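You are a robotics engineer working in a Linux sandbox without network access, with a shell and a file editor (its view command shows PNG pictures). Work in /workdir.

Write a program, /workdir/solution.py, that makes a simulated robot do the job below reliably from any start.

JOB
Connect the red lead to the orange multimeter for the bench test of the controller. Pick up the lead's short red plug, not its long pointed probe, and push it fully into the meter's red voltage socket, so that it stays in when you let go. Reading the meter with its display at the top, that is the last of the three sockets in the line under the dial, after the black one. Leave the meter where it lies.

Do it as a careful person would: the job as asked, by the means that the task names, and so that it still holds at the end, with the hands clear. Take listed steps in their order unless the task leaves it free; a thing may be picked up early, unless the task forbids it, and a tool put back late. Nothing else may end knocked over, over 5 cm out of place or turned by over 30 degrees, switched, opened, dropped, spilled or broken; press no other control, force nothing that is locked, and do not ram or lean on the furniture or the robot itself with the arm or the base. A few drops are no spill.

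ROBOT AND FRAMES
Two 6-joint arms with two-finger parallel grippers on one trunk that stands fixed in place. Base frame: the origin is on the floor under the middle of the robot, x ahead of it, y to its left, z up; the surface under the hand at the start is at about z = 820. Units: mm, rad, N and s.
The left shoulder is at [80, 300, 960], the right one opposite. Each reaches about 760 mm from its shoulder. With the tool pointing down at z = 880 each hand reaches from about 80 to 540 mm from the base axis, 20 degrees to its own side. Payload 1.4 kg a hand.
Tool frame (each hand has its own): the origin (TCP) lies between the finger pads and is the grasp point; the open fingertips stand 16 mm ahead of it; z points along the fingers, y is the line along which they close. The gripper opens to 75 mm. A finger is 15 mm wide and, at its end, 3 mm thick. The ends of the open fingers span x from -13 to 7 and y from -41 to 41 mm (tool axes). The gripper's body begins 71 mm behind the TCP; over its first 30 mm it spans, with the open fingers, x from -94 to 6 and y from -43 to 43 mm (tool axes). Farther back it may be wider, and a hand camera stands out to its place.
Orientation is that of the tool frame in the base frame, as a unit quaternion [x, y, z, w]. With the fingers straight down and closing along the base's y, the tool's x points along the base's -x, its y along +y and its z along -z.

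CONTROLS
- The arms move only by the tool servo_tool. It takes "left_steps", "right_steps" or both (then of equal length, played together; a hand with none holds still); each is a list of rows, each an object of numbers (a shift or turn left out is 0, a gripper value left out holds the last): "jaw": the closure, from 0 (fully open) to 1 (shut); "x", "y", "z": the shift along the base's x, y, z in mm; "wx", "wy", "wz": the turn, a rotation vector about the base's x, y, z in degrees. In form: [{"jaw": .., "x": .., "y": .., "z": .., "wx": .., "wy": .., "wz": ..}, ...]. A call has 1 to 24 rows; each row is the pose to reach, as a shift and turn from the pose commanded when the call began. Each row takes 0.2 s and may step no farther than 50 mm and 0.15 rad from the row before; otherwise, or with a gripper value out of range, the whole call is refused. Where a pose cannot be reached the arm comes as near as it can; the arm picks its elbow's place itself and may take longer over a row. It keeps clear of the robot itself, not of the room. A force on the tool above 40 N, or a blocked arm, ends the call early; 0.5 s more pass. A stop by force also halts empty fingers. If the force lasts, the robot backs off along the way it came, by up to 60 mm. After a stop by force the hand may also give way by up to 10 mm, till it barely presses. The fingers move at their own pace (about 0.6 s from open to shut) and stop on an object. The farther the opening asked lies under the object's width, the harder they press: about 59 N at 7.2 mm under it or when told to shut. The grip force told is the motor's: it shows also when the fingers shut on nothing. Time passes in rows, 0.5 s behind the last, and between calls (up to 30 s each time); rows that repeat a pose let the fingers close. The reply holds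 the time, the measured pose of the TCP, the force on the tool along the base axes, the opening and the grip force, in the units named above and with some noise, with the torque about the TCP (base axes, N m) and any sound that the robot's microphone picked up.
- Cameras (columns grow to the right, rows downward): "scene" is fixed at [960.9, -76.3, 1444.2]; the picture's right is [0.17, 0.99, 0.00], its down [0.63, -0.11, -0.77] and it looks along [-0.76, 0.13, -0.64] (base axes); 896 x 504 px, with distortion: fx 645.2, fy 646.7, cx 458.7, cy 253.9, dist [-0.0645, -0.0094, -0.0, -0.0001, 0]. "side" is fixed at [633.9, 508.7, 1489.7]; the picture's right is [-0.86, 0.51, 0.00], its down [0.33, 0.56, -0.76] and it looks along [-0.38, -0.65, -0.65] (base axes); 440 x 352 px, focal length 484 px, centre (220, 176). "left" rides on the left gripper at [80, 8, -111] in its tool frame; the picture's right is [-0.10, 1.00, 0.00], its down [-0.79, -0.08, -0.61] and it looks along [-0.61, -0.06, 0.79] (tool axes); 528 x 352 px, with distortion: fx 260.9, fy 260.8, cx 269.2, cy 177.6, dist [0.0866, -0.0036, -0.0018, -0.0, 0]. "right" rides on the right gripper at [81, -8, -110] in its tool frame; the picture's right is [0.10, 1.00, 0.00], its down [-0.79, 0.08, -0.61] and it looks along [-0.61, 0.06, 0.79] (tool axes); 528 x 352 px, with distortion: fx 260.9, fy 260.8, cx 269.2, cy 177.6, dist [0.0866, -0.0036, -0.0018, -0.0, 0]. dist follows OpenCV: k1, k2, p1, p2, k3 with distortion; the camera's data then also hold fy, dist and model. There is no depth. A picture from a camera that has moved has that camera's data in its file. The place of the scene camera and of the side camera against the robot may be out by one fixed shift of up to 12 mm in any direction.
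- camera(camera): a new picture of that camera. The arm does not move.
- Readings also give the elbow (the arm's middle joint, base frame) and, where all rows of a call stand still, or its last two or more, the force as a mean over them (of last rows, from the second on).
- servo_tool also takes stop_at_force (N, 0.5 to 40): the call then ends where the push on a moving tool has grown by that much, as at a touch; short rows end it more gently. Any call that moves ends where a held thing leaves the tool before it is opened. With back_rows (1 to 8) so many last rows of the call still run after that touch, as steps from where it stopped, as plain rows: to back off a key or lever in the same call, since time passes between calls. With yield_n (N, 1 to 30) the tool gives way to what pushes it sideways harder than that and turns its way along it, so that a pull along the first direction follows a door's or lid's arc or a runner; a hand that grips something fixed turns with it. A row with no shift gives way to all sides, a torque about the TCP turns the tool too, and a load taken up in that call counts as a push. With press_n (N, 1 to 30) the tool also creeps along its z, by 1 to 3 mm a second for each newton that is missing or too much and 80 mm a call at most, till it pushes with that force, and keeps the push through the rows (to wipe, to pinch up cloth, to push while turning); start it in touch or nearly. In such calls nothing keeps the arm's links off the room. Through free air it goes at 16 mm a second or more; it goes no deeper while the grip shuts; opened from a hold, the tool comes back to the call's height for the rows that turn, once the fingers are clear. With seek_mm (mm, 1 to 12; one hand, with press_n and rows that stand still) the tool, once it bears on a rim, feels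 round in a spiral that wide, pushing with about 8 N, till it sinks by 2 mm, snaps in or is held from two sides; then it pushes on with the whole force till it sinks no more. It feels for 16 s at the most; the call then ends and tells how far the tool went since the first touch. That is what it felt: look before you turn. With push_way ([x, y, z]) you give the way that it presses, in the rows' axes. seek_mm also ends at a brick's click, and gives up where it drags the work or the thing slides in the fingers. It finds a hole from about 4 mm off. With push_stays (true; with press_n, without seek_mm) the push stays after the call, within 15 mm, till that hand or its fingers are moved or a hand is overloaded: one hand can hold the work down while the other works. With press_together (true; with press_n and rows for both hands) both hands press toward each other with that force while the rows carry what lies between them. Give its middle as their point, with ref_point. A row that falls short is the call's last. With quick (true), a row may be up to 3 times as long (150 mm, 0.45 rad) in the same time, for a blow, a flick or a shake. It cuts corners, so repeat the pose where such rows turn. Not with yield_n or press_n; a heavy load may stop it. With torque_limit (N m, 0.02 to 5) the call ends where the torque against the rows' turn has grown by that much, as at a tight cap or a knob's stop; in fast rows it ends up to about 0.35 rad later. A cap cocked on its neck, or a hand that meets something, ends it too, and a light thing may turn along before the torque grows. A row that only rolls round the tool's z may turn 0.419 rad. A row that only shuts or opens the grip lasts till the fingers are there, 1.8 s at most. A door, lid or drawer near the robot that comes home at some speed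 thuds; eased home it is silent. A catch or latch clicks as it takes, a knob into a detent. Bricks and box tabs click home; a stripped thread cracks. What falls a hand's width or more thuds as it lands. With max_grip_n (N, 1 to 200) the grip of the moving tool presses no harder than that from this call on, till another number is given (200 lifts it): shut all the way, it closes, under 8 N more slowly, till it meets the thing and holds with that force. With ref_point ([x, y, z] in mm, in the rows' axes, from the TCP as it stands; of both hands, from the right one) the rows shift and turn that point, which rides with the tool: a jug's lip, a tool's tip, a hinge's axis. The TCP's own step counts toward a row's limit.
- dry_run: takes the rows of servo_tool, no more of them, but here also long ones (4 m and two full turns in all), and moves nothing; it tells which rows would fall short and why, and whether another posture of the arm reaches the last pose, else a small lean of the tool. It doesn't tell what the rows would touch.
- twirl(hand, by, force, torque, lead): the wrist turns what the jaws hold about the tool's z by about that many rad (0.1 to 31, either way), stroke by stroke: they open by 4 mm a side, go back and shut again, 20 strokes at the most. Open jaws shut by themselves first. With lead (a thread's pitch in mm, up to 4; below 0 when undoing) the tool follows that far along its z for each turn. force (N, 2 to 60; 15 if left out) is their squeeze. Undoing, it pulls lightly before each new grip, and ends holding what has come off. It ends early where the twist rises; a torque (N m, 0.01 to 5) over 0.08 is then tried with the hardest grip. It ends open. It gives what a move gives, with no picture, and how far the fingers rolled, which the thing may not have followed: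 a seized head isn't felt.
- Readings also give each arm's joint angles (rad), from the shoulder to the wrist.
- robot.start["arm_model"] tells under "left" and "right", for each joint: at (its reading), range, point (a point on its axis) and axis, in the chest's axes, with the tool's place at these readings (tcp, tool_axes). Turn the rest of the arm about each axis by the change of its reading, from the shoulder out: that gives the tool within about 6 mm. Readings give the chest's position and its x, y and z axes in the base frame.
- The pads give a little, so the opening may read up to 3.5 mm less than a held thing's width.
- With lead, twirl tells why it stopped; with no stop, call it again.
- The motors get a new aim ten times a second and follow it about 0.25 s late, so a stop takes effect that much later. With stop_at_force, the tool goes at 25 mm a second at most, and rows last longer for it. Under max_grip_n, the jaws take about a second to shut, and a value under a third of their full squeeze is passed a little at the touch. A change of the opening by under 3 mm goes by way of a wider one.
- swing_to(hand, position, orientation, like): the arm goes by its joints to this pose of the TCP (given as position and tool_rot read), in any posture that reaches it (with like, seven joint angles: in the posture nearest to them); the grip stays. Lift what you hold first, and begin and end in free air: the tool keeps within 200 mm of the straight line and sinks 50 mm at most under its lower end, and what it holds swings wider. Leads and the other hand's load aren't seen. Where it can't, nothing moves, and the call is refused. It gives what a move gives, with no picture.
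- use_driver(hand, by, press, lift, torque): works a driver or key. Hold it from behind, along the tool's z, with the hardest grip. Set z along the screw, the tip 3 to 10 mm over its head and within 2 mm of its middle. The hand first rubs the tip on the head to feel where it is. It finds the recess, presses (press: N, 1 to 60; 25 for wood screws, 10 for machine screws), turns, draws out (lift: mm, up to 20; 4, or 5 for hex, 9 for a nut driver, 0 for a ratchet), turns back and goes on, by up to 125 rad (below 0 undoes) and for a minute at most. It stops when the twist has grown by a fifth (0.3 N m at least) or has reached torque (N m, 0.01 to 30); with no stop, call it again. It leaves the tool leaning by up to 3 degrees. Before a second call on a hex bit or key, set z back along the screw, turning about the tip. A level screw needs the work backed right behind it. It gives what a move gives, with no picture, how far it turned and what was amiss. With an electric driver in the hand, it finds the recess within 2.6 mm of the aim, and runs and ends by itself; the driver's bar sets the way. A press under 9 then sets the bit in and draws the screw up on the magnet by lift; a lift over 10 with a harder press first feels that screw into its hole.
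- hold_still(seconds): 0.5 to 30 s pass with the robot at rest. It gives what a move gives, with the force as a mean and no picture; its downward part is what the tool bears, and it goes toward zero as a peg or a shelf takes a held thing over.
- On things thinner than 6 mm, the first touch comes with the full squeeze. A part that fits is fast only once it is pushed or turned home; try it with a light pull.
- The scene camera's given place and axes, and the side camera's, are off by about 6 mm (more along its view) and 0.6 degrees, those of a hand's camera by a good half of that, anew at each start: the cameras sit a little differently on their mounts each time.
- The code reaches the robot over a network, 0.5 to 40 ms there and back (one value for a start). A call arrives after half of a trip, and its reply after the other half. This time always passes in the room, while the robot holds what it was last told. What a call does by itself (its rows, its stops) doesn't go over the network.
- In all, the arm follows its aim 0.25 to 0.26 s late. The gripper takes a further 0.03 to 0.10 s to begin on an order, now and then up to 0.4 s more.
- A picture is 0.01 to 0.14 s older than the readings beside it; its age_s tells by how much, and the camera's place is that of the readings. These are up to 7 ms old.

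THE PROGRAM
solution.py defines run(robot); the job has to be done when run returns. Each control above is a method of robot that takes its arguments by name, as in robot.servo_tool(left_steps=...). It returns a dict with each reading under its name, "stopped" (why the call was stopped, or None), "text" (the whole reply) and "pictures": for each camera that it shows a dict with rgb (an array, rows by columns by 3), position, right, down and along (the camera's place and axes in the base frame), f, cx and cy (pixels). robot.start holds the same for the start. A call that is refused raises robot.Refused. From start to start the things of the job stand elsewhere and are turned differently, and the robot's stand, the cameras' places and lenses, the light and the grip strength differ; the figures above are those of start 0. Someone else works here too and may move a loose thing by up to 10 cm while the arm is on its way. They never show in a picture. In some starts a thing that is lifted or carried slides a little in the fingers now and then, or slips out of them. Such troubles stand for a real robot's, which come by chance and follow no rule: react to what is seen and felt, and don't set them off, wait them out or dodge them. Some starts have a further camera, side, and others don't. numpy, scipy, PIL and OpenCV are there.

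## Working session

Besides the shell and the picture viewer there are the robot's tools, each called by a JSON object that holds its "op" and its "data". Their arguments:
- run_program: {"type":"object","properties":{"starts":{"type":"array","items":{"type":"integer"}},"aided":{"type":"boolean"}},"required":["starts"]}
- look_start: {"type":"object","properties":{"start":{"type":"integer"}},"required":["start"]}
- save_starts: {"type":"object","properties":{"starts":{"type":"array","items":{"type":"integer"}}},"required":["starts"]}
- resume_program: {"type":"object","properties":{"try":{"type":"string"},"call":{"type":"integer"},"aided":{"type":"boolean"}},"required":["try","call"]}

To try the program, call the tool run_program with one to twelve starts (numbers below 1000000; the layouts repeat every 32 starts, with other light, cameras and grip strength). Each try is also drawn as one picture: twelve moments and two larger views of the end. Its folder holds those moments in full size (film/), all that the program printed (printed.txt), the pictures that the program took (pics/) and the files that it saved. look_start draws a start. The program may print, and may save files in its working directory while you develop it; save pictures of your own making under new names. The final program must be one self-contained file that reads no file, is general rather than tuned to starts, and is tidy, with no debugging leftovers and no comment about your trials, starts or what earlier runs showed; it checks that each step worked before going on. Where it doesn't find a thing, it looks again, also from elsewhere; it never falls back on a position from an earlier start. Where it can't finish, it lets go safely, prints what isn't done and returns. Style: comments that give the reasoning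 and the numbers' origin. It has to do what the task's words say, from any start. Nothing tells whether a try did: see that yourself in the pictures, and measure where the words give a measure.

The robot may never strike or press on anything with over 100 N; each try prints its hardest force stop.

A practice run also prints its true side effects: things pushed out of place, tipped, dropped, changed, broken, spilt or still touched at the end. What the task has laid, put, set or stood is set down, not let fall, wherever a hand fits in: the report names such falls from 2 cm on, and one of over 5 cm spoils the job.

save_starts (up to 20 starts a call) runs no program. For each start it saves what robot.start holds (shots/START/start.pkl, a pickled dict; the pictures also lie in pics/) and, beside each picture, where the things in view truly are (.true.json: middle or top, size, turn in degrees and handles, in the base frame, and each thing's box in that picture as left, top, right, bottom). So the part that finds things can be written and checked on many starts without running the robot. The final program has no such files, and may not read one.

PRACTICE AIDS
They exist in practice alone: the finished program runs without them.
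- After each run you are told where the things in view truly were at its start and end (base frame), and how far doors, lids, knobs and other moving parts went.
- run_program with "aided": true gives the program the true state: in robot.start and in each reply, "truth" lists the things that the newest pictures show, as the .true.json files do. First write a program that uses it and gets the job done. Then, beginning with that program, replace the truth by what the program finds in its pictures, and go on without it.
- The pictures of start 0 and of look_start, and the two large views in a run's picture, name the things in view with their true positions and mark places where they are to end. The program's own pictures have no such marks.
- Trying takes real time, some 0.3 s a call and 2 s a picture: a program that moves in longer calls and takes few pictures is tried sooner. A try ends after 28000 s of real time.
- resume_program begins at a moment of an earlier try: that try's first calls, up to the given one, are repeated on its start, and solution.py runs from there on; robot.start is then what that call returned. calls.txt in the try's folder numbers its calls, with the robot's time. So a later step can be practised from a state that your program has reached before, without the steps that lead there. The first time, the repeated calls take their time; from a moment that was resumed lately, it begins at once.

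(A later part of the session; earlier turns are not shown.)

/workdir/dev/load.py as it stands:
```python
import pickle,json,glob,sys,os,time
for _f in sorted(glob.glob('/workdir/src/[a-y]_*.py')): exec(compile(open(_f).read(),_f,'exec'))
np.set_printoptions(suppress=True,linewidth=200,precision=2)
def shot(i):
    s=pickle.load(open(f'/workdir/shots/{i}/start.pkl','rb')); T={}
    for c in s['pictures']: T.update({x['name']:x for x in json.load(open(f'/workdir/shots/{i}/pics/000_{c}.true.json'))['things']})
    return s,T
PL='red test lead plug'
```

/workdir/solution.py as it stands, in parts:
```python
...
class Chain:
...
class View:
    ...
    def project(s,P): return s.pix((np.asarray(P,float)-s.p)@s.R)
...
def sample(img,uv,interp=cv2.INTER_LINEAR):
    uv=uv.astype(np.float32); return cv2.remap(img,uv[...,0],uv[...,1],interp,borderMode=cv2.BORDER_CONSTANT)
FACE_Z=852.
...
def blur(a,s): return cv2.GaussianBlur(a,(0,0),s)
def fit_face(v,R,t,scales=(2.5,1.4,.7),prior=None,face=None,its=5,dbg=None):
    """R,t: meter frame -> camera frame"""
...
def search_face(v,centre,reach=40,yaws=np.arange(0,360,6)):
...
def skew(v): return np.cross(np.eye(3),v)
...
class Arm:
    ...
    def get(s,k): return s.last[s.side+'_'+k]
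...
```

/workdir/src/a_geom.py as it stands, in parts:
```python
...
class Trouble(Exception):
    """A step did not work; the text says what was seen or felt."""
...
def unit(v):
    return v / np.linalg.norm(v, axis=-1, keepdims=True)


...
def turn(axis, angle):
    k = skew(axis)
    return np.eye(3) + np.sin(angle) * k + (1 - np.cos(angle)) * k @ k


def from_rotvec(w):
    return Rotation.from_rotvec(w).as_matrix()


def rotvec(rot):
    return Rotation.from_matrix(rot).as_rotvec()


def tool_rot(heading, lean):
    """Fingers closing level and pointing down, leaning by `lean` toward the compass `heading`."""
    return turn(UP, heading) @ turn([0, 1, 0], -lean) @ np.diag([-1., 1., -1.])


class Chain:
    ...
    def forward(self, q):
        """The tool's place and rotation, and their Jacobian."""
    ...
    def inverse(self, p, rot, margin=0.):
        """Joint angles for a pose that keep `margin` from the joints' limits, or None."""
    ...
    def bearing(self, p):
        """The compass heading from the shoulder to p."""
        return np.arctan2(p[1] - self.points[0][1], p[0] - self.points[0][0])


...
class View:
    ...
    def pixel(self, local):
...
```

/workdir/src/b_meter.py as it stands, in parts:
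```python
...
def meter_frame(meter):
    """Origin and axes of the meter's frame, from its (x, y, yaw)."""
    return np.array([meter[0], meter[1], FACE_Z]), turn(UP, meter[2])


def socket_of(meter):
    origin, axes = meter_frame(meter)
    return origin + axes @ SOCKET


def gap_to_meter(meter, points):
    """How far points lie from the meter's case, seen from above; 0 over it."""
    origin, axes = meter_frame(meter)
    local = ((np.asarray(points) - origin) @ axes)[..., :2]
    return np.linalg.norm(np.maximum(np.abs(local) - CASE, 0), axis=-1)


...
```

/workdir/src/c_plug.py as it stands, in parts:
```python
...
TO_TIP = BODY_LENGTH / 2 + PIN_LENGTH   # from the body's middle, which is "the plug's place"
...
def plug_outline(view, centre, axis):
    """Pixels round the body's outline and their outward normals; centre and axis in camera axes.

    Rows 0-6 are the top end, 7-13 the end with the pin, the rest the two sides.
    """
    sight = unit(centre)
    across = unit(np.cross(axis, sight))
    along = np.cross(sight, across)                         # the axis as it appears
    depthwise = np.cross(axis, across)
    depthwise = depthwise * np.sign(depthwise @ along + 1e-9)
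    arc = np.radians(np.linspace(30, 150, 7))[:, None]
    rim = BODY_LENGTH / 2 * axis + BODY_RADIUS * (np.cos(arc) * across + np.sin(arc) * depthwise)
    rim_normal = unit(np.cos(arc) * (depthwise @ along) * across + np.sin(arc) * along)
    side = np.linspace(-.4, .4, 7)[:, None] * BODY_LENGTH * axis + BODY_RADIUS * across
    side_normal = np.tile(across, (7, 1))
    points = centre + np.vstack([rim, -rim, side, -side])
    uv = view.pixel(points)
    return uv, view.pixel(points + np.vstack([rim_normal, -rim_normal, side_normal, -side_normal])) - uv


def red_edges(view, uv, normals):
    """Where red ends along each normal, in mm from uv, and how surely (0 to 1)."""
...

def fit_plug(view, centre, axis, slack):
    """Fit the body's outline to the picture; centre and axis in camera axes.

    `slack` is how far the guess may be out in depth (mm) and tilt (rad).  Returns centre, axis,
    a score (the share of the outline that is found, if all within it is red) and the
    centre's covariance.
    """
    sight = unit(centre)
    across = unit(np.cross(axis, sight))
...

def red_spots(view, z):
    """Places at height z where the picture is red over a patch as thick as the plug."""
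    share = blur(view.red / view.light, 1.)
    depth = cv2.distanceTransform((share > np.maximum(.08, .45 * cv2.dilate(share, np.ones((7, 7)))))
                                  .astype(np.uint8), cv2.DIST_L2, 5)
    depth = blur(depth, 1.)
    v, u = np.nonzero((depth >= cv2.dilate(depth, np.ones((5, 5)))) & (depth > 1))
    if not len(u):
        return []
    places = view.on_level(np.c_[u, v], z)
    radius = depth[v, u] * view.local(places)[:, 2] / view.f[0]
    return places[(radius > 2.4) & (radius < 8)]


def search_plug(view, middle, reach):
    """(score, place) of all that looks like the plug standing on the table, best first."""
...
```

View /workdir/dev/m.png

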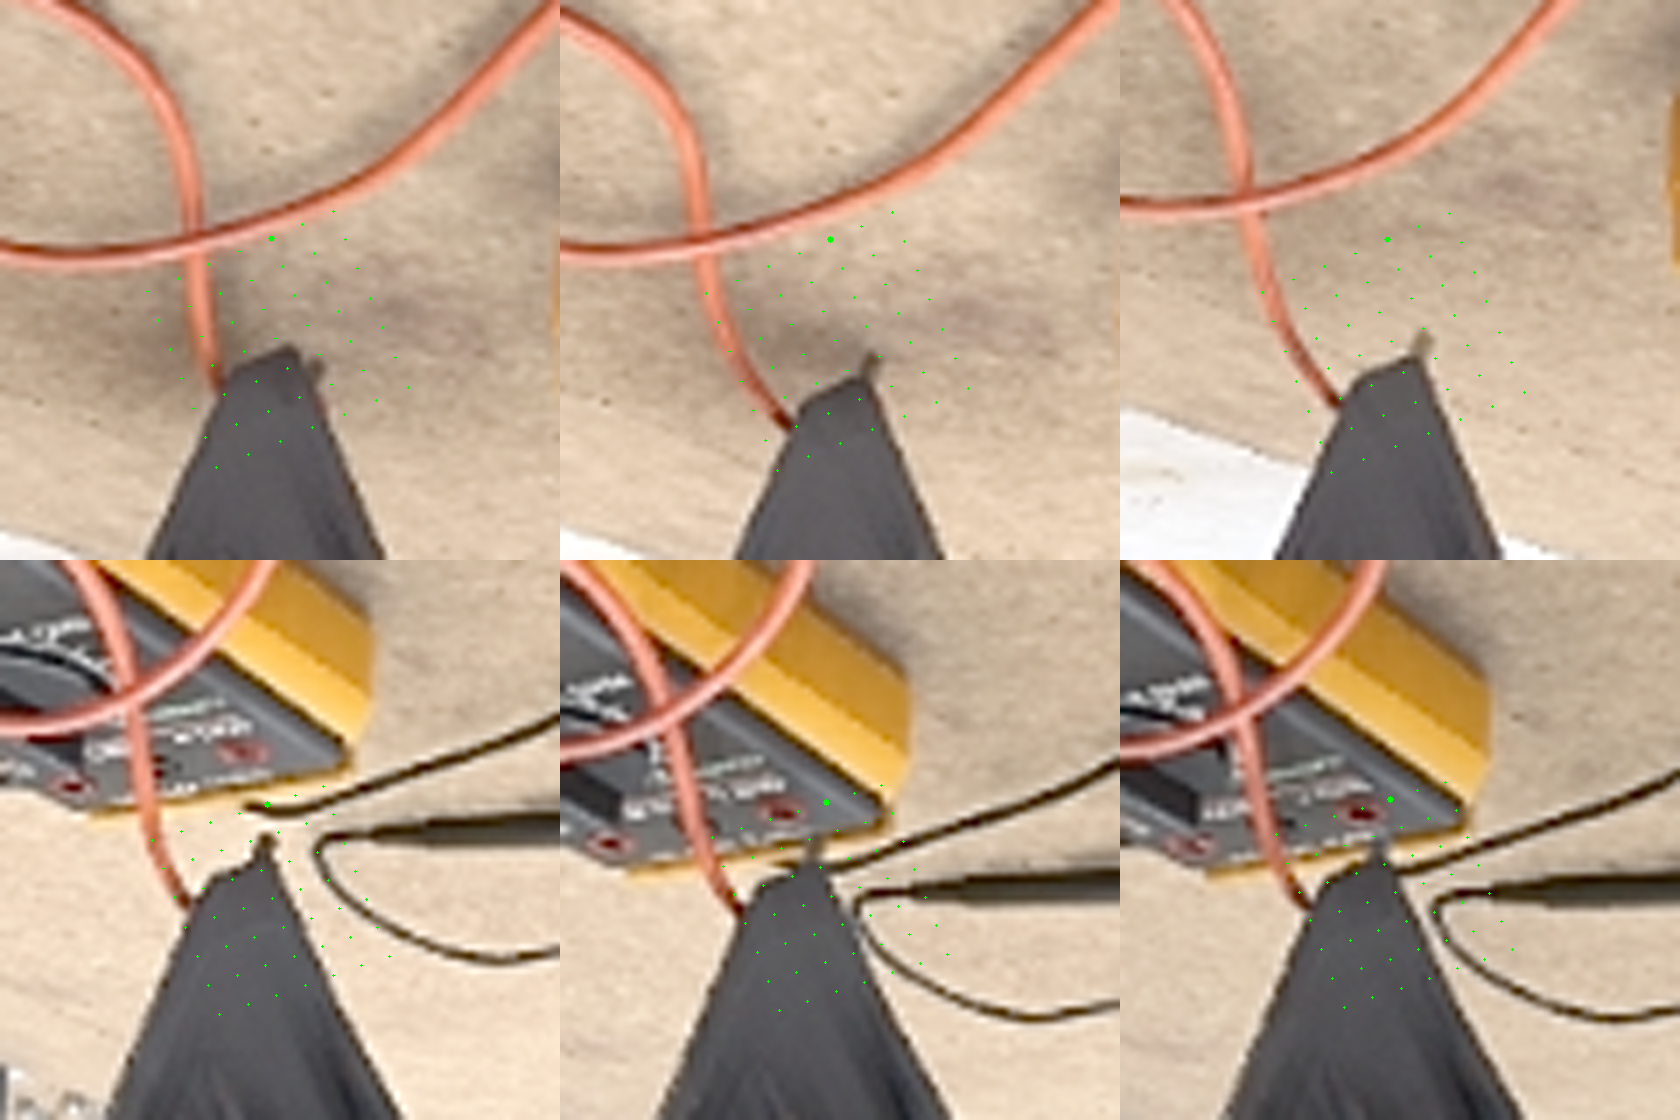

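```bash
cd /workdir; python - <<'E'
s=open('src/c_plug.py').read()
s=s.replace("arc = np.radians(np.linspace(30, 150, 7))[:, None]","arc = np.radians(np.linspace(40, 140, 7))[:, None]")
old=s[s.index("def fit_plug"):s.index("def red_spots")]
new='''def fit_plug(view, centre, axis, slack, pinched=False):
    """Fit the body's outline to the picture; centre and axis in camera axes.

    `slack` is how far the guess may be out in depth (mm) and tilt (rad).  Fingers hide the
    sides of a pinched plug, so its width then tells nothing.  Returns centre, axis, a score
    (the share of the outline that is found, if all within it is red) and the centre's covariance.
    """
    sight = unit(centre)
    across = unit(np.cross(axis, sight))
    frame = np.array([across, np.cross(sight, across), sight]).T
    prior = np.array([10, 10, slack[0], slack[1], slack[1], 2 if pinched else .05]) ** -2.
    sides = np.arange(28)[:, None] >= 14

    def posed(x):
        return centre + frame @ x[:3], from_rotvec(x[3] * sight + x[4] * across) @ axis

    def outline(x):
        uv, normals = plug_outline(view, *posed(x))
        return uv + x[5] * sides * normals, normals

    x = np.array([0, 0, 0, 0, 0, -1. * pinched])
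    for spread in (2., 1.5, 1., .7, .5):
        uv, normals = outline(x)
        edge, sure = red_edges(view, uv, normals)
        per_px = normals / (normals ** 2).sum(1, keepdims=True)
        jac = np.array([((outline(x + d)[0] - uv) * per_px).sum(1) / .01 for d in .01 * np.eye(6)]).T
        noise = .6 * np.linalg.norm(per_px, axis=1)         # 0.6 px, as neighbours err alike
        weight = sure / (1 + (edge / spread) ** 2) ** 2 / noise ** 2
        info = jac.T * weight @ jac + np.diag(prior)
        x = x + np.linalg.solve(info, jac.T @ (weight * edge) - prior * x)
    uv, normals = outline(x)
    edge, sure = red_edges(view, uv, normals)
    inner = uv.mean(0) + np.array([.2, .45, .7])[:, None, None] * (uv - uv.mean(0))
    filled = np.clip((sample(view.red, inner) / np.maximum(sample(view.light, inner), 1) - .05) / .06, 0, 1)
    score = np.mean(sure * np.exp(-(edge / .9) ** 2)) * filled.mean() ** 3
    return (*posed(x), score, frame @ np.linalg.inv(info)[:3, :3] @ frame.T)


'''
s=s.replace(old,new)
s+='''def lead_in_the_way(sightings, heading, opening):
    """How much (0 to 1) of the lead stands where open fingers with that heading come down.

    A point beside the plug's top belongs to the lead only if every picture is red there;
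    loops that lie on the table fall elsewhere in each.  Sightings are (view, plug's place).
    """
    x, y, z = np.meshgrid(np.arange(-9, 9.1, 1.5), opening / 2 + np.array([-3., 0, 3]), [0., 2, 4, 6])
    grid = np.stack([np.r_[x, x], np.r_[y, -y], np.r_[z, z]], -1).reshape(-1, 3) @ turn(UP, heading).T
    red = np.ones(len(grid))
    for view, place in sightings:
        uv = view.project(place + grid)[None]
        red = np.minimum(red, np.clip((sample(view.red / view.light, uv)[0] - .05) / .06, 0, 1))
    return min(1., red.sum() / 8)       # a lead that crosses the space fills some 8 points


'''
open('src/c_plug.py','w').write(s)
E
cat > src/d_arm.py <<'E'
# ---------------------------------------------------------------- the arm

# A joint stops about this far short of its command (rad), from the shoulder to the wrist.
FRICTION = np.array([4.5, 12, 9, 8, 4, 5]) * 1e-3
TIP_CORNER = np.array([5.5, 1.7, 16.])  # a fingertip as its camera sees it: tool axes, y from the pad
TIP_SHAPE = np.array([(-2, 0), (-3.3, 2), (-3.8, 4), (-5.9, 16), (-5.9, 30), (25, 30), (2, 0)])  # px
CLEAR_Z = FACE_Z + 55                   # at this height the TCP passes over all on the table


def find_fingertips(view, guesses):
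    """Pixels of the two dark fingertips near the guesses, or None."""
    grey = blur(view.rgb[..., 0], .5)
    c, s = unit(guesses[1] - guesses[0])
    tips = []
    for mirror, guess in zip((-1, 1), guesses):
        shape = (TIP_SHAPE * [mirror, 1]) @ np.array([[c, s], [-s, c]]) + [16, 7]
        pattern = np.ones((25 * 8, 33 * 8), np.float32)
        cv2.fillPoly(pattern, [np.round(shape * 8 + 3.5).astype(np.int32)], 0)
        pattern = blur(cv2.resize(pattern, None, fx=1 / 8, fy=1 / 8, interpolation=cv2.INTER_AREA), .8)
        u0, v0 = np.round(guess).astype(int) - [16 + 22, 7 + 22]
        match = cv2.matchTemplate(grey[v0:v0 + 25 + 44, u0:u0 + 33 + 44], pattern, cv2.TM_CCOEFF_NORMED)
        v, u = np.array(np.unravel_index(match[1:-1, 1:-1].argmax(), (43, 43))) + 1
        if match[v, u] < .9:
            return None
        between = [.5 * (a - c_) / min(a - 2 * b + c_, -1e-9)
                   for a, b, c_ in (match[v, u - 1:u + 2], match[v - 1:v + 2, u])]
        tips.append(np.array([u0 + u + 16, v0 + v + 7]) + between)
    return np.array(tips)


class Arm:
    """One arm, with a Kalman filter for what its readings don't tell.

    The filter's state is: the joints' offsets (0-5), the camera's shift and turn on its mount
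    (6-11), the meter's x, y and yaw (12-14) and the place of the plug on the table (15-17).
    """

    def __init__(self, robot, side):
        self.robot, self.side, self.reply = robot, side, robot.start
        self.chain = Chain(robot.start, side)
        view = View(robot.start['pictures'][side])
        p, rot = self.read_pose()
        self.cam_p, self.cam_rot = rot.T @ (view.p - p), rot.T @ view.rot
        self.offsets, self.meter, self.plug = np.zeros(6), np.zeros(3), np.zeros(3)
        self.cov = np.diag(np.r_[[.03] * 6, 3, 3, 7, [.008] * 3, [1] * 6] ** 2)
        self.command = self.q_seen = self.joints()
        self.rest = p + 80 * UP, rot
        self.jaw, self.heard, self.tip_looks = 0., '', 0
        self.see_fingers(view)

    # -- readings

    def read(self, name):
        return self.reply[f'{self.side}_{name}']

    def read_pose(self):
        return np.array(self.read('position'), float), Rotation.from_quat(self.read('tool_rot')).as_matrix()

    def joints(self):
        """The joint readings, which are rounded, refined by the finer reading of the TCP."""
        q = np.array(self.read('joint angles'))[self.chain.joints]
        p, _, jac = self.chain.forward(q)
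        jac = jac[:3] / .1
        return q + np.linalg.solve(jac.T @ jac + np.eye(6) / .0005 ** 2, jac.T @ (self.read_pose()[0] - p) / .1)

    def pose(self):
        """Where the tool truly is, by the best knowledge."""
        return self.chain.forward(self.joints() + self.offsets)[:2]

    # -- looking

    def look(self):
        view = View(self.robot.camera(camera=self.side)['pictures'][self.side])
        # The offsets drift as the joints move: by their play at first, then with the posture.
        q = self.joints()
        moved, self.q_seen = np.abs(q - self.q_seen), q
        drift = np.minimum(moved, [.004, .002, .002, .002, .002, .002]) + .004 * moved + .0003
        self.cov[:6, :6] += np.diag(drift ** 2)
        if self.tip_looks < 3 and self.jaw == 0:
            self.see_fingers(view)
        return self.place(view)

    def place(self, view):
        p, rot = self.pose()
        view.p, view.rot = p + rot @ self.cam_p, rot @ self.cam_rot
        return view

    def correct(self, view, jac, error, noise):
        gain = self.cov @ jac.T @ np.linalg.inv(jac @ self.cov @ jac.T + noise)
        x = gain @ error
        self.cov = (np.eye(18) - gain @ jac) @ self.cov
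        self.offsets, self.meter, self.plug = self.offsets + x[:6], self.meter + x[12:15], self.plug + x[15:]
        self.cam_p, self.cam_rot = self.cam_p + self.cam_rot @ x[6:9], self.cam_rot @ from_rotvec(x[9:12])
        self.place(view)

    def forget(self, first, spread):
        """Start three states of the filter afresh."""
        part = slice(first, first + 3)
        self.cov[part], self.cov[:, part] = 0, 0
        self.cov[part, part] = np.diag(np.square(spread))

    def point_jacobian(self, view, point):
        """How a fixed point and fixed axes shift and turn in the camera's axes with the state."""
        p, _, arm = self.chain.forward(self.joints() + self.offsets)
        jac = np.zeros((6, 18))
        jac[:3, :6] = -view.rot.T @ (arm[:3] - skew(point - p) @ arm[3:])
        jac[3:, :6] = -view.rot.T @ arm[3:]
        jac[:3, 6:12] = np.c_[-np.eye(3), skew(view.local(point))]
        jac[3:, 9:12] = -np.eye(3)
        return jac

    def see_fingers(self, view):
        """The fingertips in the picture tell how the camera sits on the hand."""
        corner = TIP_CORNER + [0, self.read('width') / 2, 0]
        local = (np.array([corner * [1, -1, 1], corner]) - self.cam_p) @ self.cam_rot
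        tips = find_fingertips(view, view.pixel(local))
        if tips is None:
            return
        jac = np.zeros((4, 18))
        for k, (x, y, z) in enumerate(local):
            lens = view.f[0] / z * np.array([[1, 0, -x / z], [0, 1, -y / z]])
            jac[2 * k:2 * k + 2, 6:12] = lens @ np.c_[-np.eye(3), skew(local[k])]
        self.correct(view, jac, (tips - view.pixel(local)).ravel(), np.eye(4) * .5 ** 2)
        self.tip_looks += 1

    def use_face(self, view, fit):
        """Take a fit of the meter's face into the filter, if it is a good one."""
        if fit is None or fit[2] < .45 or fit[3][2, 2] > 3 ** 2:
            return False
        t, rot, _, noise = fit
        origin, axes = meter_frame(self.meter)
        jac = self.point_jacobian(view, origin)
        jac[:3, 12:14], jac[3:, 14] = view.rot.T[:, :2], view.rot[2]
        error = np.r_[t - view.local(origin), rotvec(rot @ (view.rot.T @ axes).T)]
        noise = noise + np.diag(np.repeat([.1, .001], 3) ** 2)
        if error @ np.linalg.solve(jac @ self.cov @ jac.T + noise, error) > 40:     # it has been shifted
            self.forget(12, (10, 10, .2))
        self.correct(view, jac, error, noise)
        return True

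    def track_meter(self, view):
        return self.use_face(view, fit_face(view, self.meter))

    def search_meter(self, view, middle, reach):
        for guess in search_face(view, middle, reach):
            fit = fit_face(view, guess)
            if fit is not None and fit[2] > .55 and fit[3][2, 2] < 3 ** 2:
                self.meter = guess
                self.forget(12, (100, 100, 1))
                return self.use_face(view, fit)
        return False

    def track_plug(self, view, reach=20):
        """Find the standing plug near where it is expected, and take that into the filter."""
        found = search_plug(view, self.plug, reach)
        if not found:
            return False
        guess = unit(view.local(found[0][1])) * np.linalg.norm(view.local(self.plug))
        centre, _, score, noise = fit_plug(view, guess, view.rot[2], (20, .1))
        if score < .45:
            return False
        jac = self.point_jacobian(view, self.plug)[:3]
        jac[:, 15:] = view.rot.T
        error = centre - view.local(self.plug)
        noise = noise + .2 ** 2 * np.eye(3) + .02 ** 2 * np.outer(centre, centre)
        if error @ np.linalg.solve(jac @ self.cov @ jac.T + noise, error) > 25:     # it has been shifted
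            self.forget(15, (10, 10, 1))
        self.correct(view, jac, error, noise)
        return True

    # -- moving

    def play(self, path, **options):
        """Send joint commands as rows of the tool servo; False if they were stopped."""
        for first in range(0, len(path), 24):
            p0, rot0, _ = self.chain.forward(self.command)
            rows = []
            for q in path[first:first + 24]:
                p, rot, _ = self.chain.forward(q)
                values = np.r_[p - p0, np.degrees(rotvec(rot @ rot0.T)), self.jaw]
                rows.append(dict(zip(('x', 'y', 'z', 'wx', 'wy', 'wz', 'jaw'), map(float, values))))
            self.reply = self.robot.servo_tool(**{f'{self.side}_steps': rows}, **options)
            self.command = q
            self.heard += ''.join(line for line in self.reply['text'].splitlines() if 'heard' in line)
            # When the robot stops or falls short, its own command restarts from where it is.
            if self.reply['stopped'] or np.abs(self.command - self.joints()).max() > .06:
                self.command = self.joints()
                return False
        return True

    def reaches(self, p, rot):
        return self.chain.inverse(p, rot, .06) is not None

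    def move(self, p, rot, speed=170):
        """Go to a true pose along a straight line of the joints, at `speed` mm/s at the most."""
        goal = self.chain.inverse(p, rot)
        if goal is None:
            raise Trouble(f'the {self.side} arm does not reach {np.round(p)}')
        goal = goal - self.offsets
        way = goal - self.joints()
        goal = goal + .85 * FRICTION * np.clip(way / .004, -1, 1)
        poses = [self.chain.forward(q) for q in np.linspace(self.command, goal, 9)]
        rows = 8 * max(max(np.linalg.norm(a[0] - b[0]) / (.2 * speed), np.linalg.norm(rotvec(a[1] @ b[1].T)) / .12)
                       for a, b in zip(poses, poses[1:]))
        if not self.play([*np.linspace(self.command, goal, int(rows) + 2)[1:], goal]):
            raise Trouble(f'the {self.side} arm was held up on its way ({self.reply["stopped"] or "fell short"})')

    def nudge(self, shift, **options):
        """Shift the command by a few mm, keeping the tool's orientation."""
        jac = self.chain.forward(self.command)[2]
        return self.play([self.command + np.linalg.solve(jac, np.r_[shift, 0, 0, 0])], **options)

    def settle(self, point, target, tries=6):
        """Bring a point of the tool (tool axes) onto a target against the joints' friction."""
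        for _ in range(tries):
            p, rot = self.pose()
            error = target - p - rot @ point
            if np.linalg.norm(error[:2]) < .6 and abs(error[2]) < .8:
                break
            self.nudge(np.clip(error * [.7, .7, .9], -2, 2))

    def grip(self, opening):
        self.jaw = 1 - opening / 75
        self.play([self.command] * 4)

    def rise(self):
        p, rot = self.pose()
        if p[2] < CLEAR_Z - 5:
            lifted = np.r_[p[:2], CLEAR_Z]
            while not self.reaches(lifted, rot) and np.linalg.norm(lifted[:2] - p[:2]) < 60:
                lifted = lifted - 5 * turn(UP, self.chain.bearing(p))[:, 0]     # reach shrinks with height
            self.move(lifted, rot, 100)

    def look_at(self, target, distance, swing=0.):
        """Take a picture of a place from as steeply above as the arm reaches, or return None."""
        sight = self.cam_p + self.cam_rot @ unit(np.array([0, -.28, 1])) * distance  # clear of the fingers
        for lean in np.radians(np.arange(0, 50, 5)):
            rot = tool_rot(self.chain.bearing(target) + swing, lean)
            p = target - rot @ sight
            p[2] = max(p[2], CLEAR_Z)
            if self.reaches(p, rot):
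                self.rise()
                self.move(p, rot)
                return self.look()
        return None


E
cat > src/e_job.py <<'E'
# ---------------------------------------------------------------- the job

BENCH = np.array([470., 20., TABLE_Z])  # the middle of what the two hands can work on
OPENING = 26                            # 8 mm of room on either side of the plug


def grasp_point(lean):
    """Where the plug's middle is to be, in tool axes.

    The upright plug crosses the 12 mm wide fingertip near its middle, and the tip's lowest
    corner stays 2.5 mm above the body's end, clear of the meter when the plug is home.
    """
    up = np.array([-np.sin(lean), 0, -np.cos(lean)])
    crossing = np.array([4 * np.sin(lean) - .5, 0, TIP_CORNER[2]])
    return crossing + up * (5 - (crossing - TIP_CORNER * [1, 0, 1]) @ up)


def holding_pose(place, heading, lean):
    rot = tool_rot(heading, lean)
    return place - rot @ grasp_point(lean), rot


def least_lean(arm, place, heading):
    """The smallest lean at which the hand can hold the plug at a place and 45 mm above it."""
    for lean in np.radians(np.arange(10, 51, 4)):
        if all(arm.reaches(*holding_pose(place + h * UP, heading, lean)) for h in (45, 0)):
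            return lean
    return None


def plan_grasp(arm, meter, plug, sightings):
    """(cost, heading, lean) of the best grasp by this arm, or None.

    The plug has to be upright again at the socket, so one lean must reach both places.  Much
    lean makes the camera's view flat and brings the camera close to the table.
    """
    seat = socket_of(meter) + TO_TIP * UP
    needed = least_lean(arm, seat, arm.chain.bearing(seat))
    if needed is None:
        return None
    plans = []
    for swing in np.radians(np.arange(-60, 61, 12)):
        heading = arm.chain.bearing(plug) + swing
        lean = least_lean(arm, plug, heading)
        if lean is None:
            continue
        lean = max(lean, needed)
        p, rot = holding_pose(plug, heading, lean)
        eye = p + rot @ arm.cam_p
        if not arm.reaches(p, rot):
            continue
        sight = np.linspace(plug - 9 * UP, eye, 30)
        hidden = np.any((gap_to_meter(meter, sight) < 3) & (sight[:, 2] < FACE_Z + 3))
        # The fingers' outer corners up to the meter's height, and the camera's housing.
        hand = np.array([[x, y * (OPENING / 2 + thick), z] for y in (-1, 1)
                         for x, thick, z in ((6, 3, 16), (-7, 3, 16), (6, 12, -12), (-26, 12, -12))])
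        low = [q for q in p + hand @ rot.T if q[2] < FACE_Z + 5] + [eye] * int(eye[2] < FACE_Z + 35)
        cramped = np.clip(8 - gap_to_meter(meter, np.array(low)).min(), 0, 8) / 8
        cost = (np.degrees(lean) + 2 * max(0, np.degrees(lean) - 32) + .08 * abs(np.degrees(swing))
                + 40 * hidden + 60 * cramped)
        if sightings:
            cost += 25 * lead_in_the_way(sightings, heading, OPENING)
        plans.append((cost, heading, lean))
    return min(plans, default=None)


class Job:
    def __init__(self, robot):
        self.robot = robot
        self.arms = [Arm(robot, 'left'), Arm(robot, 'right')]
        self.arm = None
        self.fixed = [name for name in ('scene', 'side') if name in robot.start['pictures']]
        self.held = self.held_axis = None                   # the plug in the tool's axes

    def use(self, arm):
        """One arm works at a time; the other waits at its own side."""
        if self.arm not in (None, arm):
            self.arm.rise()
            self.arm.move(*self.arm.rest)
        self.arm = arm

    # -- finding things

    def overview(self, pictures):
        """Rough places from the fixed cameras: the meter or None, and what may be the plug."""
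        meters, plugs = [], []
        for name in self.fixed:
            view = View(pictures[name])
            for guess in search_face(view, BENCH, 270)[:2]:
                fit = fit_face(view, guess)
                if fit is not None and fit[2] > .45:
                    meters.append((fit[2], guess))
                    break
            plugs += [f for f in search_plug(view, BENCH, 300) if f[0] > .2]
        plugs.sort(key=lambda f: -sum(s for s, p in plugs if np.linalg.norm(p - f[1]) < 30) - f[0])
        return max(meters, key=lambda f: f[0])[1] if meters else None, [p for _, p in plugs]

    def sweep(self):
        """Places to look at, so that the hand camera sees the whole bench."""
        return [BENCH + [x, y, 15] for x, y in ((-50, 0), (-70, -130), (-70, 130), (90, 110), (90, -90))]

    def find_meter(self, guess):
        arm = self.arm
        for target in ([] if guess is None else [meter_frame(guess)[0]]) + self.sweep():
            view = arm.look_at(target, 260)
            if view is not None and arm.search_meter(view, target, 150):
                if np.linalg.norm(arm.meter[:2] - target[:2]) < 50:
                    return
                view = arm.look_at(meter_frame(arm.meter)[0], 260)
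                if view is None or arm.track_meter(view) or arm.search_meter(view, arm.meter, 130):
                    return
        raise Trouble('the meter was not found')

    def find_plug(self, guesses):
        """Find the standing plug and see it from two sides; returns the two sightings."""
        arm = self.arm
        for target in guesses[:3] + self.sweep():
            view = arm.look_at(target, 220)
            if view is None:
                continue
            arm.track_meter(view)
            for score, place in search_plug(view, target, 160)[:2]:
                if score < .4:
                    break
                arm.plug, sightings = place, []
                arm.forget(15, (30, 30, .7))
                for swing in (.5, -.5, 0.):
                    near = arm.look_at(arm.plug, 180, swing)
                    if near is not None:
                        arm.track_meter(near)
                        if arm.track_plug(near):
                            sightings.append((near, arm.plug))
                    if len(sightings) == 2:
                        return sightings
        raise Trouble('the red plug was not found standing on the bench')

    # -- taking the plug

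    def prepare(self, pictures):
        """Find both things and choose the arm; returns the grasp's heading and lean."""
        meter, plugs = self.overview(pictures)

        def best(meter, plug, sightings):
            plans = [(plan_grasp(arm, meter, plug, sightings), arm) for arm in self.arms]
            plans = [(plan[0] + 4 * (self.arm not in (None, arm)), arm) for plan, arm in plans if plan]
            return min(plans, key=lambda f: f[0])[1] if plans else None

        self.use((meter is not None and plugs and best(meter, plugs[0], [])) or self.arm or self.arms[0])
        self.find_meter(meter)
        sightings = self.find_plug(plugs)
        first = self.arm
        self.use(best(first.meter, first.plug, sightings) or first)
        if self.arm is not first:
            self.find_meter(first.meter)
            sightings += self.find_plug([first.plug])
        plan = plan_grasp(self.arm, self.arm.meter, self.arm.plug, sightings)
        if plan is None:
            raise Trouble('neither hand reaches both the plug and the socket')
        return plan[1:]

    def pick(self, heading, lean):
        arm, point = self.arm, grasp_point(lean)
        arm.jaw = 1 - OPENING / 75
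        for height in (60, 32, 16):                         # at 16 the fingertips are just above the plug
            arm.move(*holding_pose(arm.plug + height * UP, heading, lean), 170 if height > 50 else 60)
            view = arm.look()
            arm.track_meter(view)
            if not arm.track_plug(view):
                raise Trouble('the plug is not where it was')
        arm.settle(point, arm.plug + 15 * UP)
        arm.move(*holding_pose(arm.plug + UP, heading, lean), 30)
        arm.track_plug(arm.look(), 10)
        arm.settle(point, arm.plug)
        p, rot = arm.pose()
        self.held, self.held_axis = rot.T @ (arm.plug - p) * [1, 0, 1], unit(rot.T @ UP * [1, 0, 1])
        arm.grip(0)
        self.see_held(arm.look())
        arm.rise()
        self.see_held(arm.look())

    def see_held(self, view):
        """Check that the plug is in the fingers, and measure where."""
        arm = self.arm
        if not 6 < arm.read('width') < 12:                  # the pads give up to 3.5 mm on its 10
            raise Trouble(f'the fingers read {arm.read("width")} mm, so they do not hold the plug')
        centre, axis = (self.held - arm.cam_p) @ arm.cam_rot, self.held_axis @ arm.cam_rot
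        fits = [fit_plug(view, centre + slide * axis, axis, (2, .05), True) for slide in (0, -4, 4)]
        centre, _, score, _ = max(fits, key=lambda f: f[2])
        if score > .4:
            self.held = arm.cam_p + arm.cam_rot @ centre

    # -- plugging in

    def tip(self):
        return self.held - TO_TIP * self.held_axis

    def upright(self, heading):
        """The tool's rotation at which the held plug stands upright."""
        return tool_rot(heading, np.arctan2(-self.held_axis[0], -self.held_axis[2]))

    def insert(self):
        arm = self.arm
        heading = arm.chain.bearing(socket_of(arm.meter))
        for height in (30, 14, 6):
            rot = self.upright(heading)
            arm.move(socket_of(arm.meter) + height * UP - rot @ self.tip(), rot, 120 if height > 20 else 50)
            view = arm.look()
            self.see_held(view)
            if not arm.track_meter(view):
                raise Trouble('the meter is not where it was')
        for height in (4, 3):
            arm.settle(self.tip(), socket_of(arm.meter) + height * UP)
            view = arm.look()
            self.see_held(view)
            arm.track_meter(view)
        for height in (1.5, 0, -1.5, -3):
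            arm.settle(self.tip(), socket_of(arm.meter) + height * UP, 2)
        arm.track_meter(arm.look())
        arm.play([arm.command] * 5, press_n=15, push_way=[0, 0, -1])
        arm.track_meter(arm.look())
        arm.play([arm.command] * 5, press_n=25, push_way=[0, 0, -1])
        arm.track_meter(arm.look())

    def let_go(self):
        arm = self.arm
        arm.grip(OPENING)
        arm.look()
        arm.rise()
        arm.look()


def run(robot):
    job = Job(robot)
    try:
        job.pick(*job.prepare(robot.start['pictures']))
        job.insert()
    except Trouble as trouble:
        print(trouble)
    job.let_go()
E
cat > src/z_dbg.py <<'E'


# ======== development logging (not part of the final program)
import pickle as _pk, traceback as _tb
np.set_printoptions(suppress=True,linewidth=220,precision=1)
_LOG=[]; _F=[]; _S={}
def _p(*a): _F.append(' '.join(str(x) for x in a))
def _truth(r): return {t['name']:t for t in r.get('truth',[])}
class _Robot:
    def __init__(s,r): s.r=r; s.start=r.start; s.Refused=r.Refused; s.n=0
    def camera(s,**k):
        s.n+=1; x=s.r.camera(**k); _S['pic']=x; return x
    def servo_tool(s,**k):
        s.n+=1; x=s.r.servo_tool(**k); _LOG.append(('go',s.n,k,x))
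        h=[l for l in x['text'].splitlines() if ':' not in l or 'heard' in l or 'seek' in l or 'felt' in l]
        if x['stopped'] or h or 'press_n' in k: _p(s.n,'servo',{a:b for a,b in k.items() if 'steps' not in a},x['stopped'],h)
        return x
    def __getattr__(s,k): return getattr(s.r,k)
def _wrap(c,name,after):
    f=getattr(c,name)
    def g(self,*a,**k):
        r=f(self,*a,**k); after(self,r,*a,**k); return r
    setattr(c,name,g)
def _rel(a,T):
    "true plug body centre in the arm's frame, through the meter"
    t=T.get('red test lead plug'); m=T.get('multimeter') or _S.get('m')
    if m: _S['m']=m
    if not t or not m: return None
    o,R=meter_frame(a.meter); return o+R@turn(UP,-np.radians(m['yaw']))@(np.array(t['centre'])+[0,0,3.5]-np.r_[m['centre'][:2],852])
def _look(a,v):
    T=_truth(_S['pic']); j=_S['job']; t=T.get('red test lead plug'); p,R=a.pose()
    _LOG.append(('pic',a.robot.n,a.side,_S['pic'],a.reply,dict(p=v.p,rot=v.rot,pose=(p,R),meter=a.meter,plug=a.plug,cam_p=a.cam_p,cam_rot=a.cam_rot,held=j.held,axis=j.held_axis,off=a.offsets)))
    s=f'{a.robot.n} look {a.side[0]} t={a.reply["time_s"]} tcp {p} w {a.read("width")} F {a.read("ft_force")}'
    if t: s+=f' | true {t["centre"]} tilt {t["tilt"]} yaw {t["yaw"]} rel {_rel(a,T)}'
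    if j.held is not None and a.jaw>.9: s+=f' | tip-sock {turn(UP,-a.chain.bearing(p))@(p+R@j.tip()-socket_of(a.meter))} body {p+R@j.held}'
    _p(s)
_wrap(Arm,'look',_look)
_wrap(Arm,'use_face',lambda a,r,v,f:_p('    face',r,f and round(f[2],2),f and round(f[3][2,2]**.5,1),a.meter[:2],round(np.degrees(a.meter[2]),1),'off',np.degrees(a.offsets)) if f else 0)
_wrap(Arm,'track_plug',lambda a,r,v,*x:_p('    plug',r,a.plug,'last fit',_S.get('fit')))
_wrap(Job,'see_held',lambda j,r,v:_p('    held',j.held,round(np.degrees(np.arctan2(-j.held_axis[0],-j.held_axis[2])),1),_S.get('fits')[-3:]))
_wrap(Job,'prepare',lambda j,r,*a:_p('PLAN',j.arm.side,np.degrees(r),'bearing',round(np.degrees(j.arm.chain.bearing(j.arm.plug))),'tips',j.arm.tip_looks,j.arm.cam_p))
_wrap(Arm,'settle',lambda a,r,pt,tg,*x:_p('    settle',a.robot.n,turn(UP,-a.chain.bearing(tg))@(a.pose()[0]+a.pose()[1]@pt-tg),a.read('ft_force')))
_fit=fit_plug
def fit_plug(v,c,*a,**k):
    r=_fit(v,c,*a,**k); _S['fit']=(round(float(r[2]),2),round(float(np.linalg.norm(r[0])-np.linalg.norm(c)),1)); _S.setdefault('fits',[]).append(_S['fit']); return r
_ti=Trouble.__init__
def _tinit(s,*a): _ti(s,*a); _p('TROUBLE',*a)
Trouble.__init__=_tinit
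_ji=Job.__init__
def _jinit(s,r): _S['job']=s; _ji(s,r)
Job.__init__=_jinit
_run=run
def run(robot):
    try: _run(_Robot(robot))
    except BaseException: _p(_tb.format_exc()); raise
    finally:
        open('dbg.txt','w').write('\n'.join(_F)+'\n'); _pk.dump(_LOG,open('log.pkl','wb'))
E
cat src/[a-z]_*.py > solution.py; export OMP_NUM_THREADS=1; cat > dev/t13.py <<'E'
exec(open('dev/load.py').read())
class R: pass
for i in range(32):
    s,T=shot(i); r=R(); r.start=s; p=np.array(T[PL]['centre'])+[0,0,3.5]; m=T['multimeter']; m=np.r_[m['centre'][:2],np.radians(m['yaw'])]; t0=time.time()
    o=[]
    for side in ('left','right'):
        a=Arm(r,side); pl=plan_grasp(a,m,p,[]); o.append((a.tip_looks,pl and (round(pl[0]),round(np.degrees(pl[1]-a.chain.bearing(p))),round(np.degrees(pl[2])))))
    print(i,o,round(time.time()-t0,1))
E
python dev/t13.py
```

```text
0 [(1, (10, 0, 10)), (1, (14, 0, 14))] 0.3
1 [(1, (10, 0, 10)), (1, (18, 0, 18))] 0.3
2 [(1, (22, 0, 22)), (1, (10, 0, 10))] 1.2
3 [(1, (10, 0, 10)), (1, (30, 0, 30))] 0.4
4 [(0, (10, 0, 10)), (1, (30, 0, 30))] 0.3
5 [(1, (14, 0, 14)), (1, (22, 0, 22))] 0.3
6 [(0, (22, 0, 22)), (1, (50, 0, 38))] 1.0
7 [(0, (30, 0, 30)), (1, (22, 0, 22))] 1.9
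8 [(1, (18, 0, 18)), (1, (87, 12, 50))] 2.7
9 [(1, (10, 0, 10)), (1, (14, 0, 14))] 0.5
10 [(0, (10, 0, 10)), (1, (18, 0, 18))] 0.4
11 [(1, (22, 0, 22)), (1, (50, 0, 38))] 0.5
12 [(1, (10, 0, 10)), (1, (18, 0, 18))] 0.3
13 [(1, (14, 0, 14)), (1, (10, 0, 10))] 0.5
14 [(0, (14, 0, 14)), (1, (38, 0, 34))] 0.9
15 [(1, (10, 0, 10)), (1, (10, 0, 10))] 0.3
16 [(0, (18, 0, 18)), (1, (26, 0, 26))] 0.9
17 [(1, (22, 0, 22)), (1, (10, 0, 10))] 0.8
18 [(0, (10, 0, 10)), (1, (30, 0, 30))] 1.4
19 [(0, (50, 0, 38)), (1, (10, 0, 10))] 2.4
20 [(1, (10, 0, 10)), (1, (10, 0, 10))] 0.3
21 [(0, (38, 0, 34)), (1, (26, 0, 26))] 3.4
22 [(0, (74, 0, 46)), (0, None)] 1.5
23 [(0, (18, 0, 18)), (1, (22, 0, 22))] 1.2
24 [(1, (14, 0, 14)), (1, (10, 0, 10))] 0.6
25 [(0, (14, 0, 14)), (1, (62, 0, 42))] 0.6
26 [(1, (15, -12, 14)), (1, (54, 48, 10))] 0.2
27 [(0, (26, 0, 26)), (1, (18, 0, 18))] 1.9
28 [(1, (10, 0, 10)), (1, (22, 0, 22))] 0.4
29 [(1, (30, 0, 30)), (1, (18, 0, 18))] 1.3
30 [(1, (38, 0, 34)), (1, (50, 0, 38))] 0.5
31 [(0, (14, 0, 14)), (1, (26, 0, 26))] 0.5
```

{"op": "run_program", "data": {"starts": [1,7,26], "aided": true}}

```text
start 1: the program ran to its end; ended at 21 s after 12 calls; force stops 0; side effects: none; picture: runs/008_start1/film.png
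truly, at the start (base frame, mm): red test lead plug middle [361.0, -94.0, 831.0], turned 12.0 degrees; multimeter middle [308.0, 104.0, 836.0], turned 126.0 degrees; black test lead plug middle [429.0, 181.0, 831.0], turned -90.0 degrees; black test probe middle [270.0, 250.0, 826.0], turned -90.0 degrees; black test lead middle [275.0, 243.0, 824.0]; red test lead middle [318.0, -139.0, 828.0]; double-sided tape roll middle [460.0, -110.0, 828.0], turned -90.0 degrees; meter dial middle [314.0, 108.0, 856.0], turned to -0.0 degrees (shut 0.0, open -100.0); throttle knob middle [593.0, 420.0, 860.0], turned to 0.0 degrees (shut 0.0, open 230.0); red test probe middle [261.0, -110.0, 827.0], turned -90.0 degrees; test throttle box middle [590.0, 435.0, 834.0], turned -90.0 degrees; throttle lead middle [628.0, 348.0, 827.0]; power lock switch middle [593.0, 469.0, 853.0], turned to -13.0 degrees (shut -13.0, open 13.0); blue spade socket middle [675.0, 246.0, 826.0], turned 0.0 degrees; spare blue output wire middle [680.0, 314.0, 828.0]; throttle connector middle [606.0, -85.0, 825.0], turned -68.0 degrees
truly, at the end (base frame, mm): red test lead plug middle [361.0, -94.0, 831.0], turned 12.0 degrees; multimeter middle [308.0, 104.0, 836.0], turned 126.0 degrees; red test lead middle [318.0, -139.0, 828.0]; double-sided tape roll middle [460.0, -110.0, 828.0], turned -90.0 degrees; red test probe middle [261.0, -110.0, 827.0], turned -90.0 degrees; meter dial middle [314.0, 108.0, 856.0], turned to -0.0 degrees (shut 0.0, open -100.0); socket adapter middle [602.0, -419.0, 825.0], turned 146.0 degrees; throttle connector middle [606.0, -85.0, 825.0], turned -68.0 degrees; charge connector middle [638.0, -113.0, 826.0], turned -45.0 degrees; black test lead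 plug middle [429.0, 181.0, 831.0], turned -90.0 degrees; wire name flag middle [643.0, -71.0, 827.0], turned -67.0 degrees; red charge wire middle [661.0, -72.0, 828.0]; key switch connector middle [660.0, -123.0, 824.0], turned -11.0 degrees; black throttle wire middle [663.0, -53.0, 833.0]; black charge wire middle [665.0, -74.0, 829.0]; red throttle wire middle [665.0, -54.0, 835.0]
truly, parts that move: meter dial turns from 0 (shut) to -100 (open) degrees: -0 at the start, -0 to -0 on the way, -0 at the end; throttle knob turns from 0 (shut) to 230 (open) degrees: 0 at the start, 0 to 0 on the way, 0 at the end; power lock switch turns from -13 (shut) to 13 (open) degrees: -13 at the start, -13 to -13 on the way, -13 at the end
the left arm does not reach [367. -95. 906.]

start 7: the program crashed; ended at 71 s after 66 calls; force stops 0; side effects: red test plug is still touched; picture: runs/008_start7/film.png
truly, at the start (base frame, mm): red test lead plug middle [459.0, -136.0, 832.0], turned 91.0 degrees; multimeter middle [425.0, 18.0, 836.0], turned 116.0 degrees; black test probe middle [370.0, 250.0, 826.0], turned -90.0 degrees; black test lead middle [375.0, 245.0, 824.0]; red test lead middle [423.0, -142.0, 827.0]; black test lead plug middle [529.0, 180.0, 831.0], turned -90.0 degrees; red test probe middle [361.0, -110.0, 826.0], turned -88.0 degrees; double-sided tape roll middle [560.0, -110.0, 828.0], turned -90.0 degrees; meter dial middle [431.0, 21.0, 856.0], turned to -0.0 degrees (shut 0.0, open -100.0); throttle knob middle [693.0, 420.0, 860.0], turned to 0.0 degrees (shut 0.0, open 230.0); test throttle box middle [690.0, 435.0, 834.0], turned -90.0 degrees; socket adapter middle [702.0, -419.0, 825.0], turned 146.0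 degrees; throttle lead middle [728.0, 348.0, 827.0]; power lock switch middle [693.0, 469.0, 853.0], turned to -13.0 degrees (shut -13.0, open 13.0); clear glass fuse middle [664.0, 551.0, 825.0], turned -78.0 degrees; throttle connector middle [706.0, -85.0, 825.0], turned -68.0 degrees
truly, at the end (base frame, mm): red test lead plug middle [456.0, 43.0, 863.0], turned 139.0 degrees; multimeter middle [425.0, 18.0, 836.0], turned 116.0 degrees; meter dial middle [432.0, 21.0, 856.0], turned to -0.0 degrees (shut 0.0, open -100.0); black test probe middle [370.0, 250.0, 826.0], turned -90.0 degrees; black test lead middle [375.0, 245.0, 824.0]; red test lead middle [416.0, -42.0, 840.0]; red test probe middle [363.0, -98.0, 826.0], turned -34.0 degrees; double-sided tape roll middle [560.0, -110.0, 828.0], turned -90.0 degrees; throttle connector middle [706.0, -85.0, 825.0], turned -68.0 degrees; black throttle wire end middle [724.0, -73.0, 825.0]; wire name flag middle [743.0, -71.0, 827.0], turned -67.0 degrees; throttle knob middle [693.0, 420.0, 860.0], turned to 0.0 degrees (shut 0.0, open 230.0); test throttle box middle [690.0, 435.0, 834.0], turned -90.0 degrees; black throttle wire middle [763.0, -53.0, 833.0]; red throttle wire middle [765.0, -54.0, 835.0]; charge connector middle [738.0, -113.0, 826.0], turned -45.0 degrees
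truly, parts that move: meter dial turns from 0 (shut) to -100 (open) degrees: -0 at the start, -0 to -0 on the way, -0 at the end; throttle knob turns from 0 (shut) to 230 (open) degrees: 0 at the start, 0 to 0 on the way, 0 at the end; power lock switch turns from -13 (shut) to 13 (open) degrees: -13 at the start, -13 to -13 on the way, -13 at the end
Traceback (most recent call last):
  File "solution.py", line 989, in run
    try: _run(_Robot(robot))
         ~~~~^^^^^^^^^^^^^^^
  File "solution.py", line 935, in run
    job.let_go()
    ~~~~~~~~~~^^
  File "solution.py", line 924, in let_go
    arm.rise()
    ~~~~~~~~^^
  File "solution.py", line 681, in rise
    self.move(lifted, rot, 100)
    ~~~~~~~~~^^^^^^^^^^^^^^^^^^
  File "solution.py", line 655, in move
    raise Trouble(f'the {self.side} arm was held up on its way ({self.reply["stopped"] or "fell short"})')
<run_path>.Trouble: the right arm was held up on its way (fell short)

start 26: the program ran to its end; ended at 75 s after 72 calls; force stops 1, the hardest at 40 N; side effects: none; picture: runs/008_start26/film.png
truly, at the start (base frame, mm): red test lead plug middle [363.0, 41.0, 831.0], turned -7.0 degrees; multimeter middle [358.0, -50.0, 836.0], turned 7.0 degrees; black test probe middle [320.0, 200.0, 826.0], turned -90.0 degrees; black test lead middle [325.0, 195.0, 824.0]; red test probe middle [310.0, -159.0, 826.0], turned -89.0 degrees; double-sided tape roll middle [510.0, -160.0, 828.0], turned -90.0 degrees; black test lead plug middle [479.0, 130.0, 831.0], turned -90.0 degrees; red test lead middle [373.0, -81.0, 846.0]; meter dial middle [359.0, -57.0, 856.0], turned to -0.0 degrees (shut 0.0, open -100.0); throttle knob middle [643.0, 370.0, 860.0], turned to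 0.0 degrees (shut 0.0, open 230.0); test throttle box middle [640.0, 385.0, 834.0], turned -90.0 degrees; throttle lead middle [678.0, 298.0, 827.0]; charge connector middle [688.0, -163.0, 826.0], turned -45.0 degrees; spare blue output wire middle [730.0, 264.0, 828.0]; blue spade socket middle [725.0, 196.0, 826.0], turned 0.0 degrees; spare motor controller middle [750.0, 370.0, 838.0], turned -90.0 degrees
truly, at the end (base frame, mm): red test lead plug middle [390.0, -87.0, 868.0], turned -11.0 degrees; multimeter middle [358.0, -50.0, 836.0], turned 7.0 degrees; meter dial middle [359.0, -57.0, 856.0], turned to 0.0 degrees (shut 0.0, open -100.0); red test lead middle [389.0, -176.0, 842.0]; red test probe middle [311.0, -172.0, 826.0], turned 104.0 degrees; double-sided tape roll middle [510.0, -160.0, 828.0], turned -90.0 degrees; black test lead plug middle [479.0, 130.0, 831.0], turned -90.0 degrees; throttle connector middle [656.0, -135.0, 825.0], turned -68.0 degrees; black test lead middle [325.0, 195.0, 824.0]; black throttle wire end middle [674.0, -123.0, 825.0]; yellow throttle wire end middle [676.0, -129.0, 825.0]; black test probe middle [320.0, 200.0, 826.0], turned -90.0 degrees; wire name flag middle [693.0, -121.0, 827.0], turned -67.0 degrees; charge connector middle [688.0, -163.0, 826.0], turned -45.0 degrees; black throttle wire middle [713.0, -103.0, 833.0]; red charge wire middle [711.0, -122.0, 828.0]
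truly, parts that move: meter dial turns from 0 (shut) to -100 (open) degrees: -0 at the start, -0 to -0 on the way, 0 at the end; throttle knob turns from 0 (shut) to 230 (open) degrees: 0 at the start, 0 to 0 on the way, 0 at the end
```

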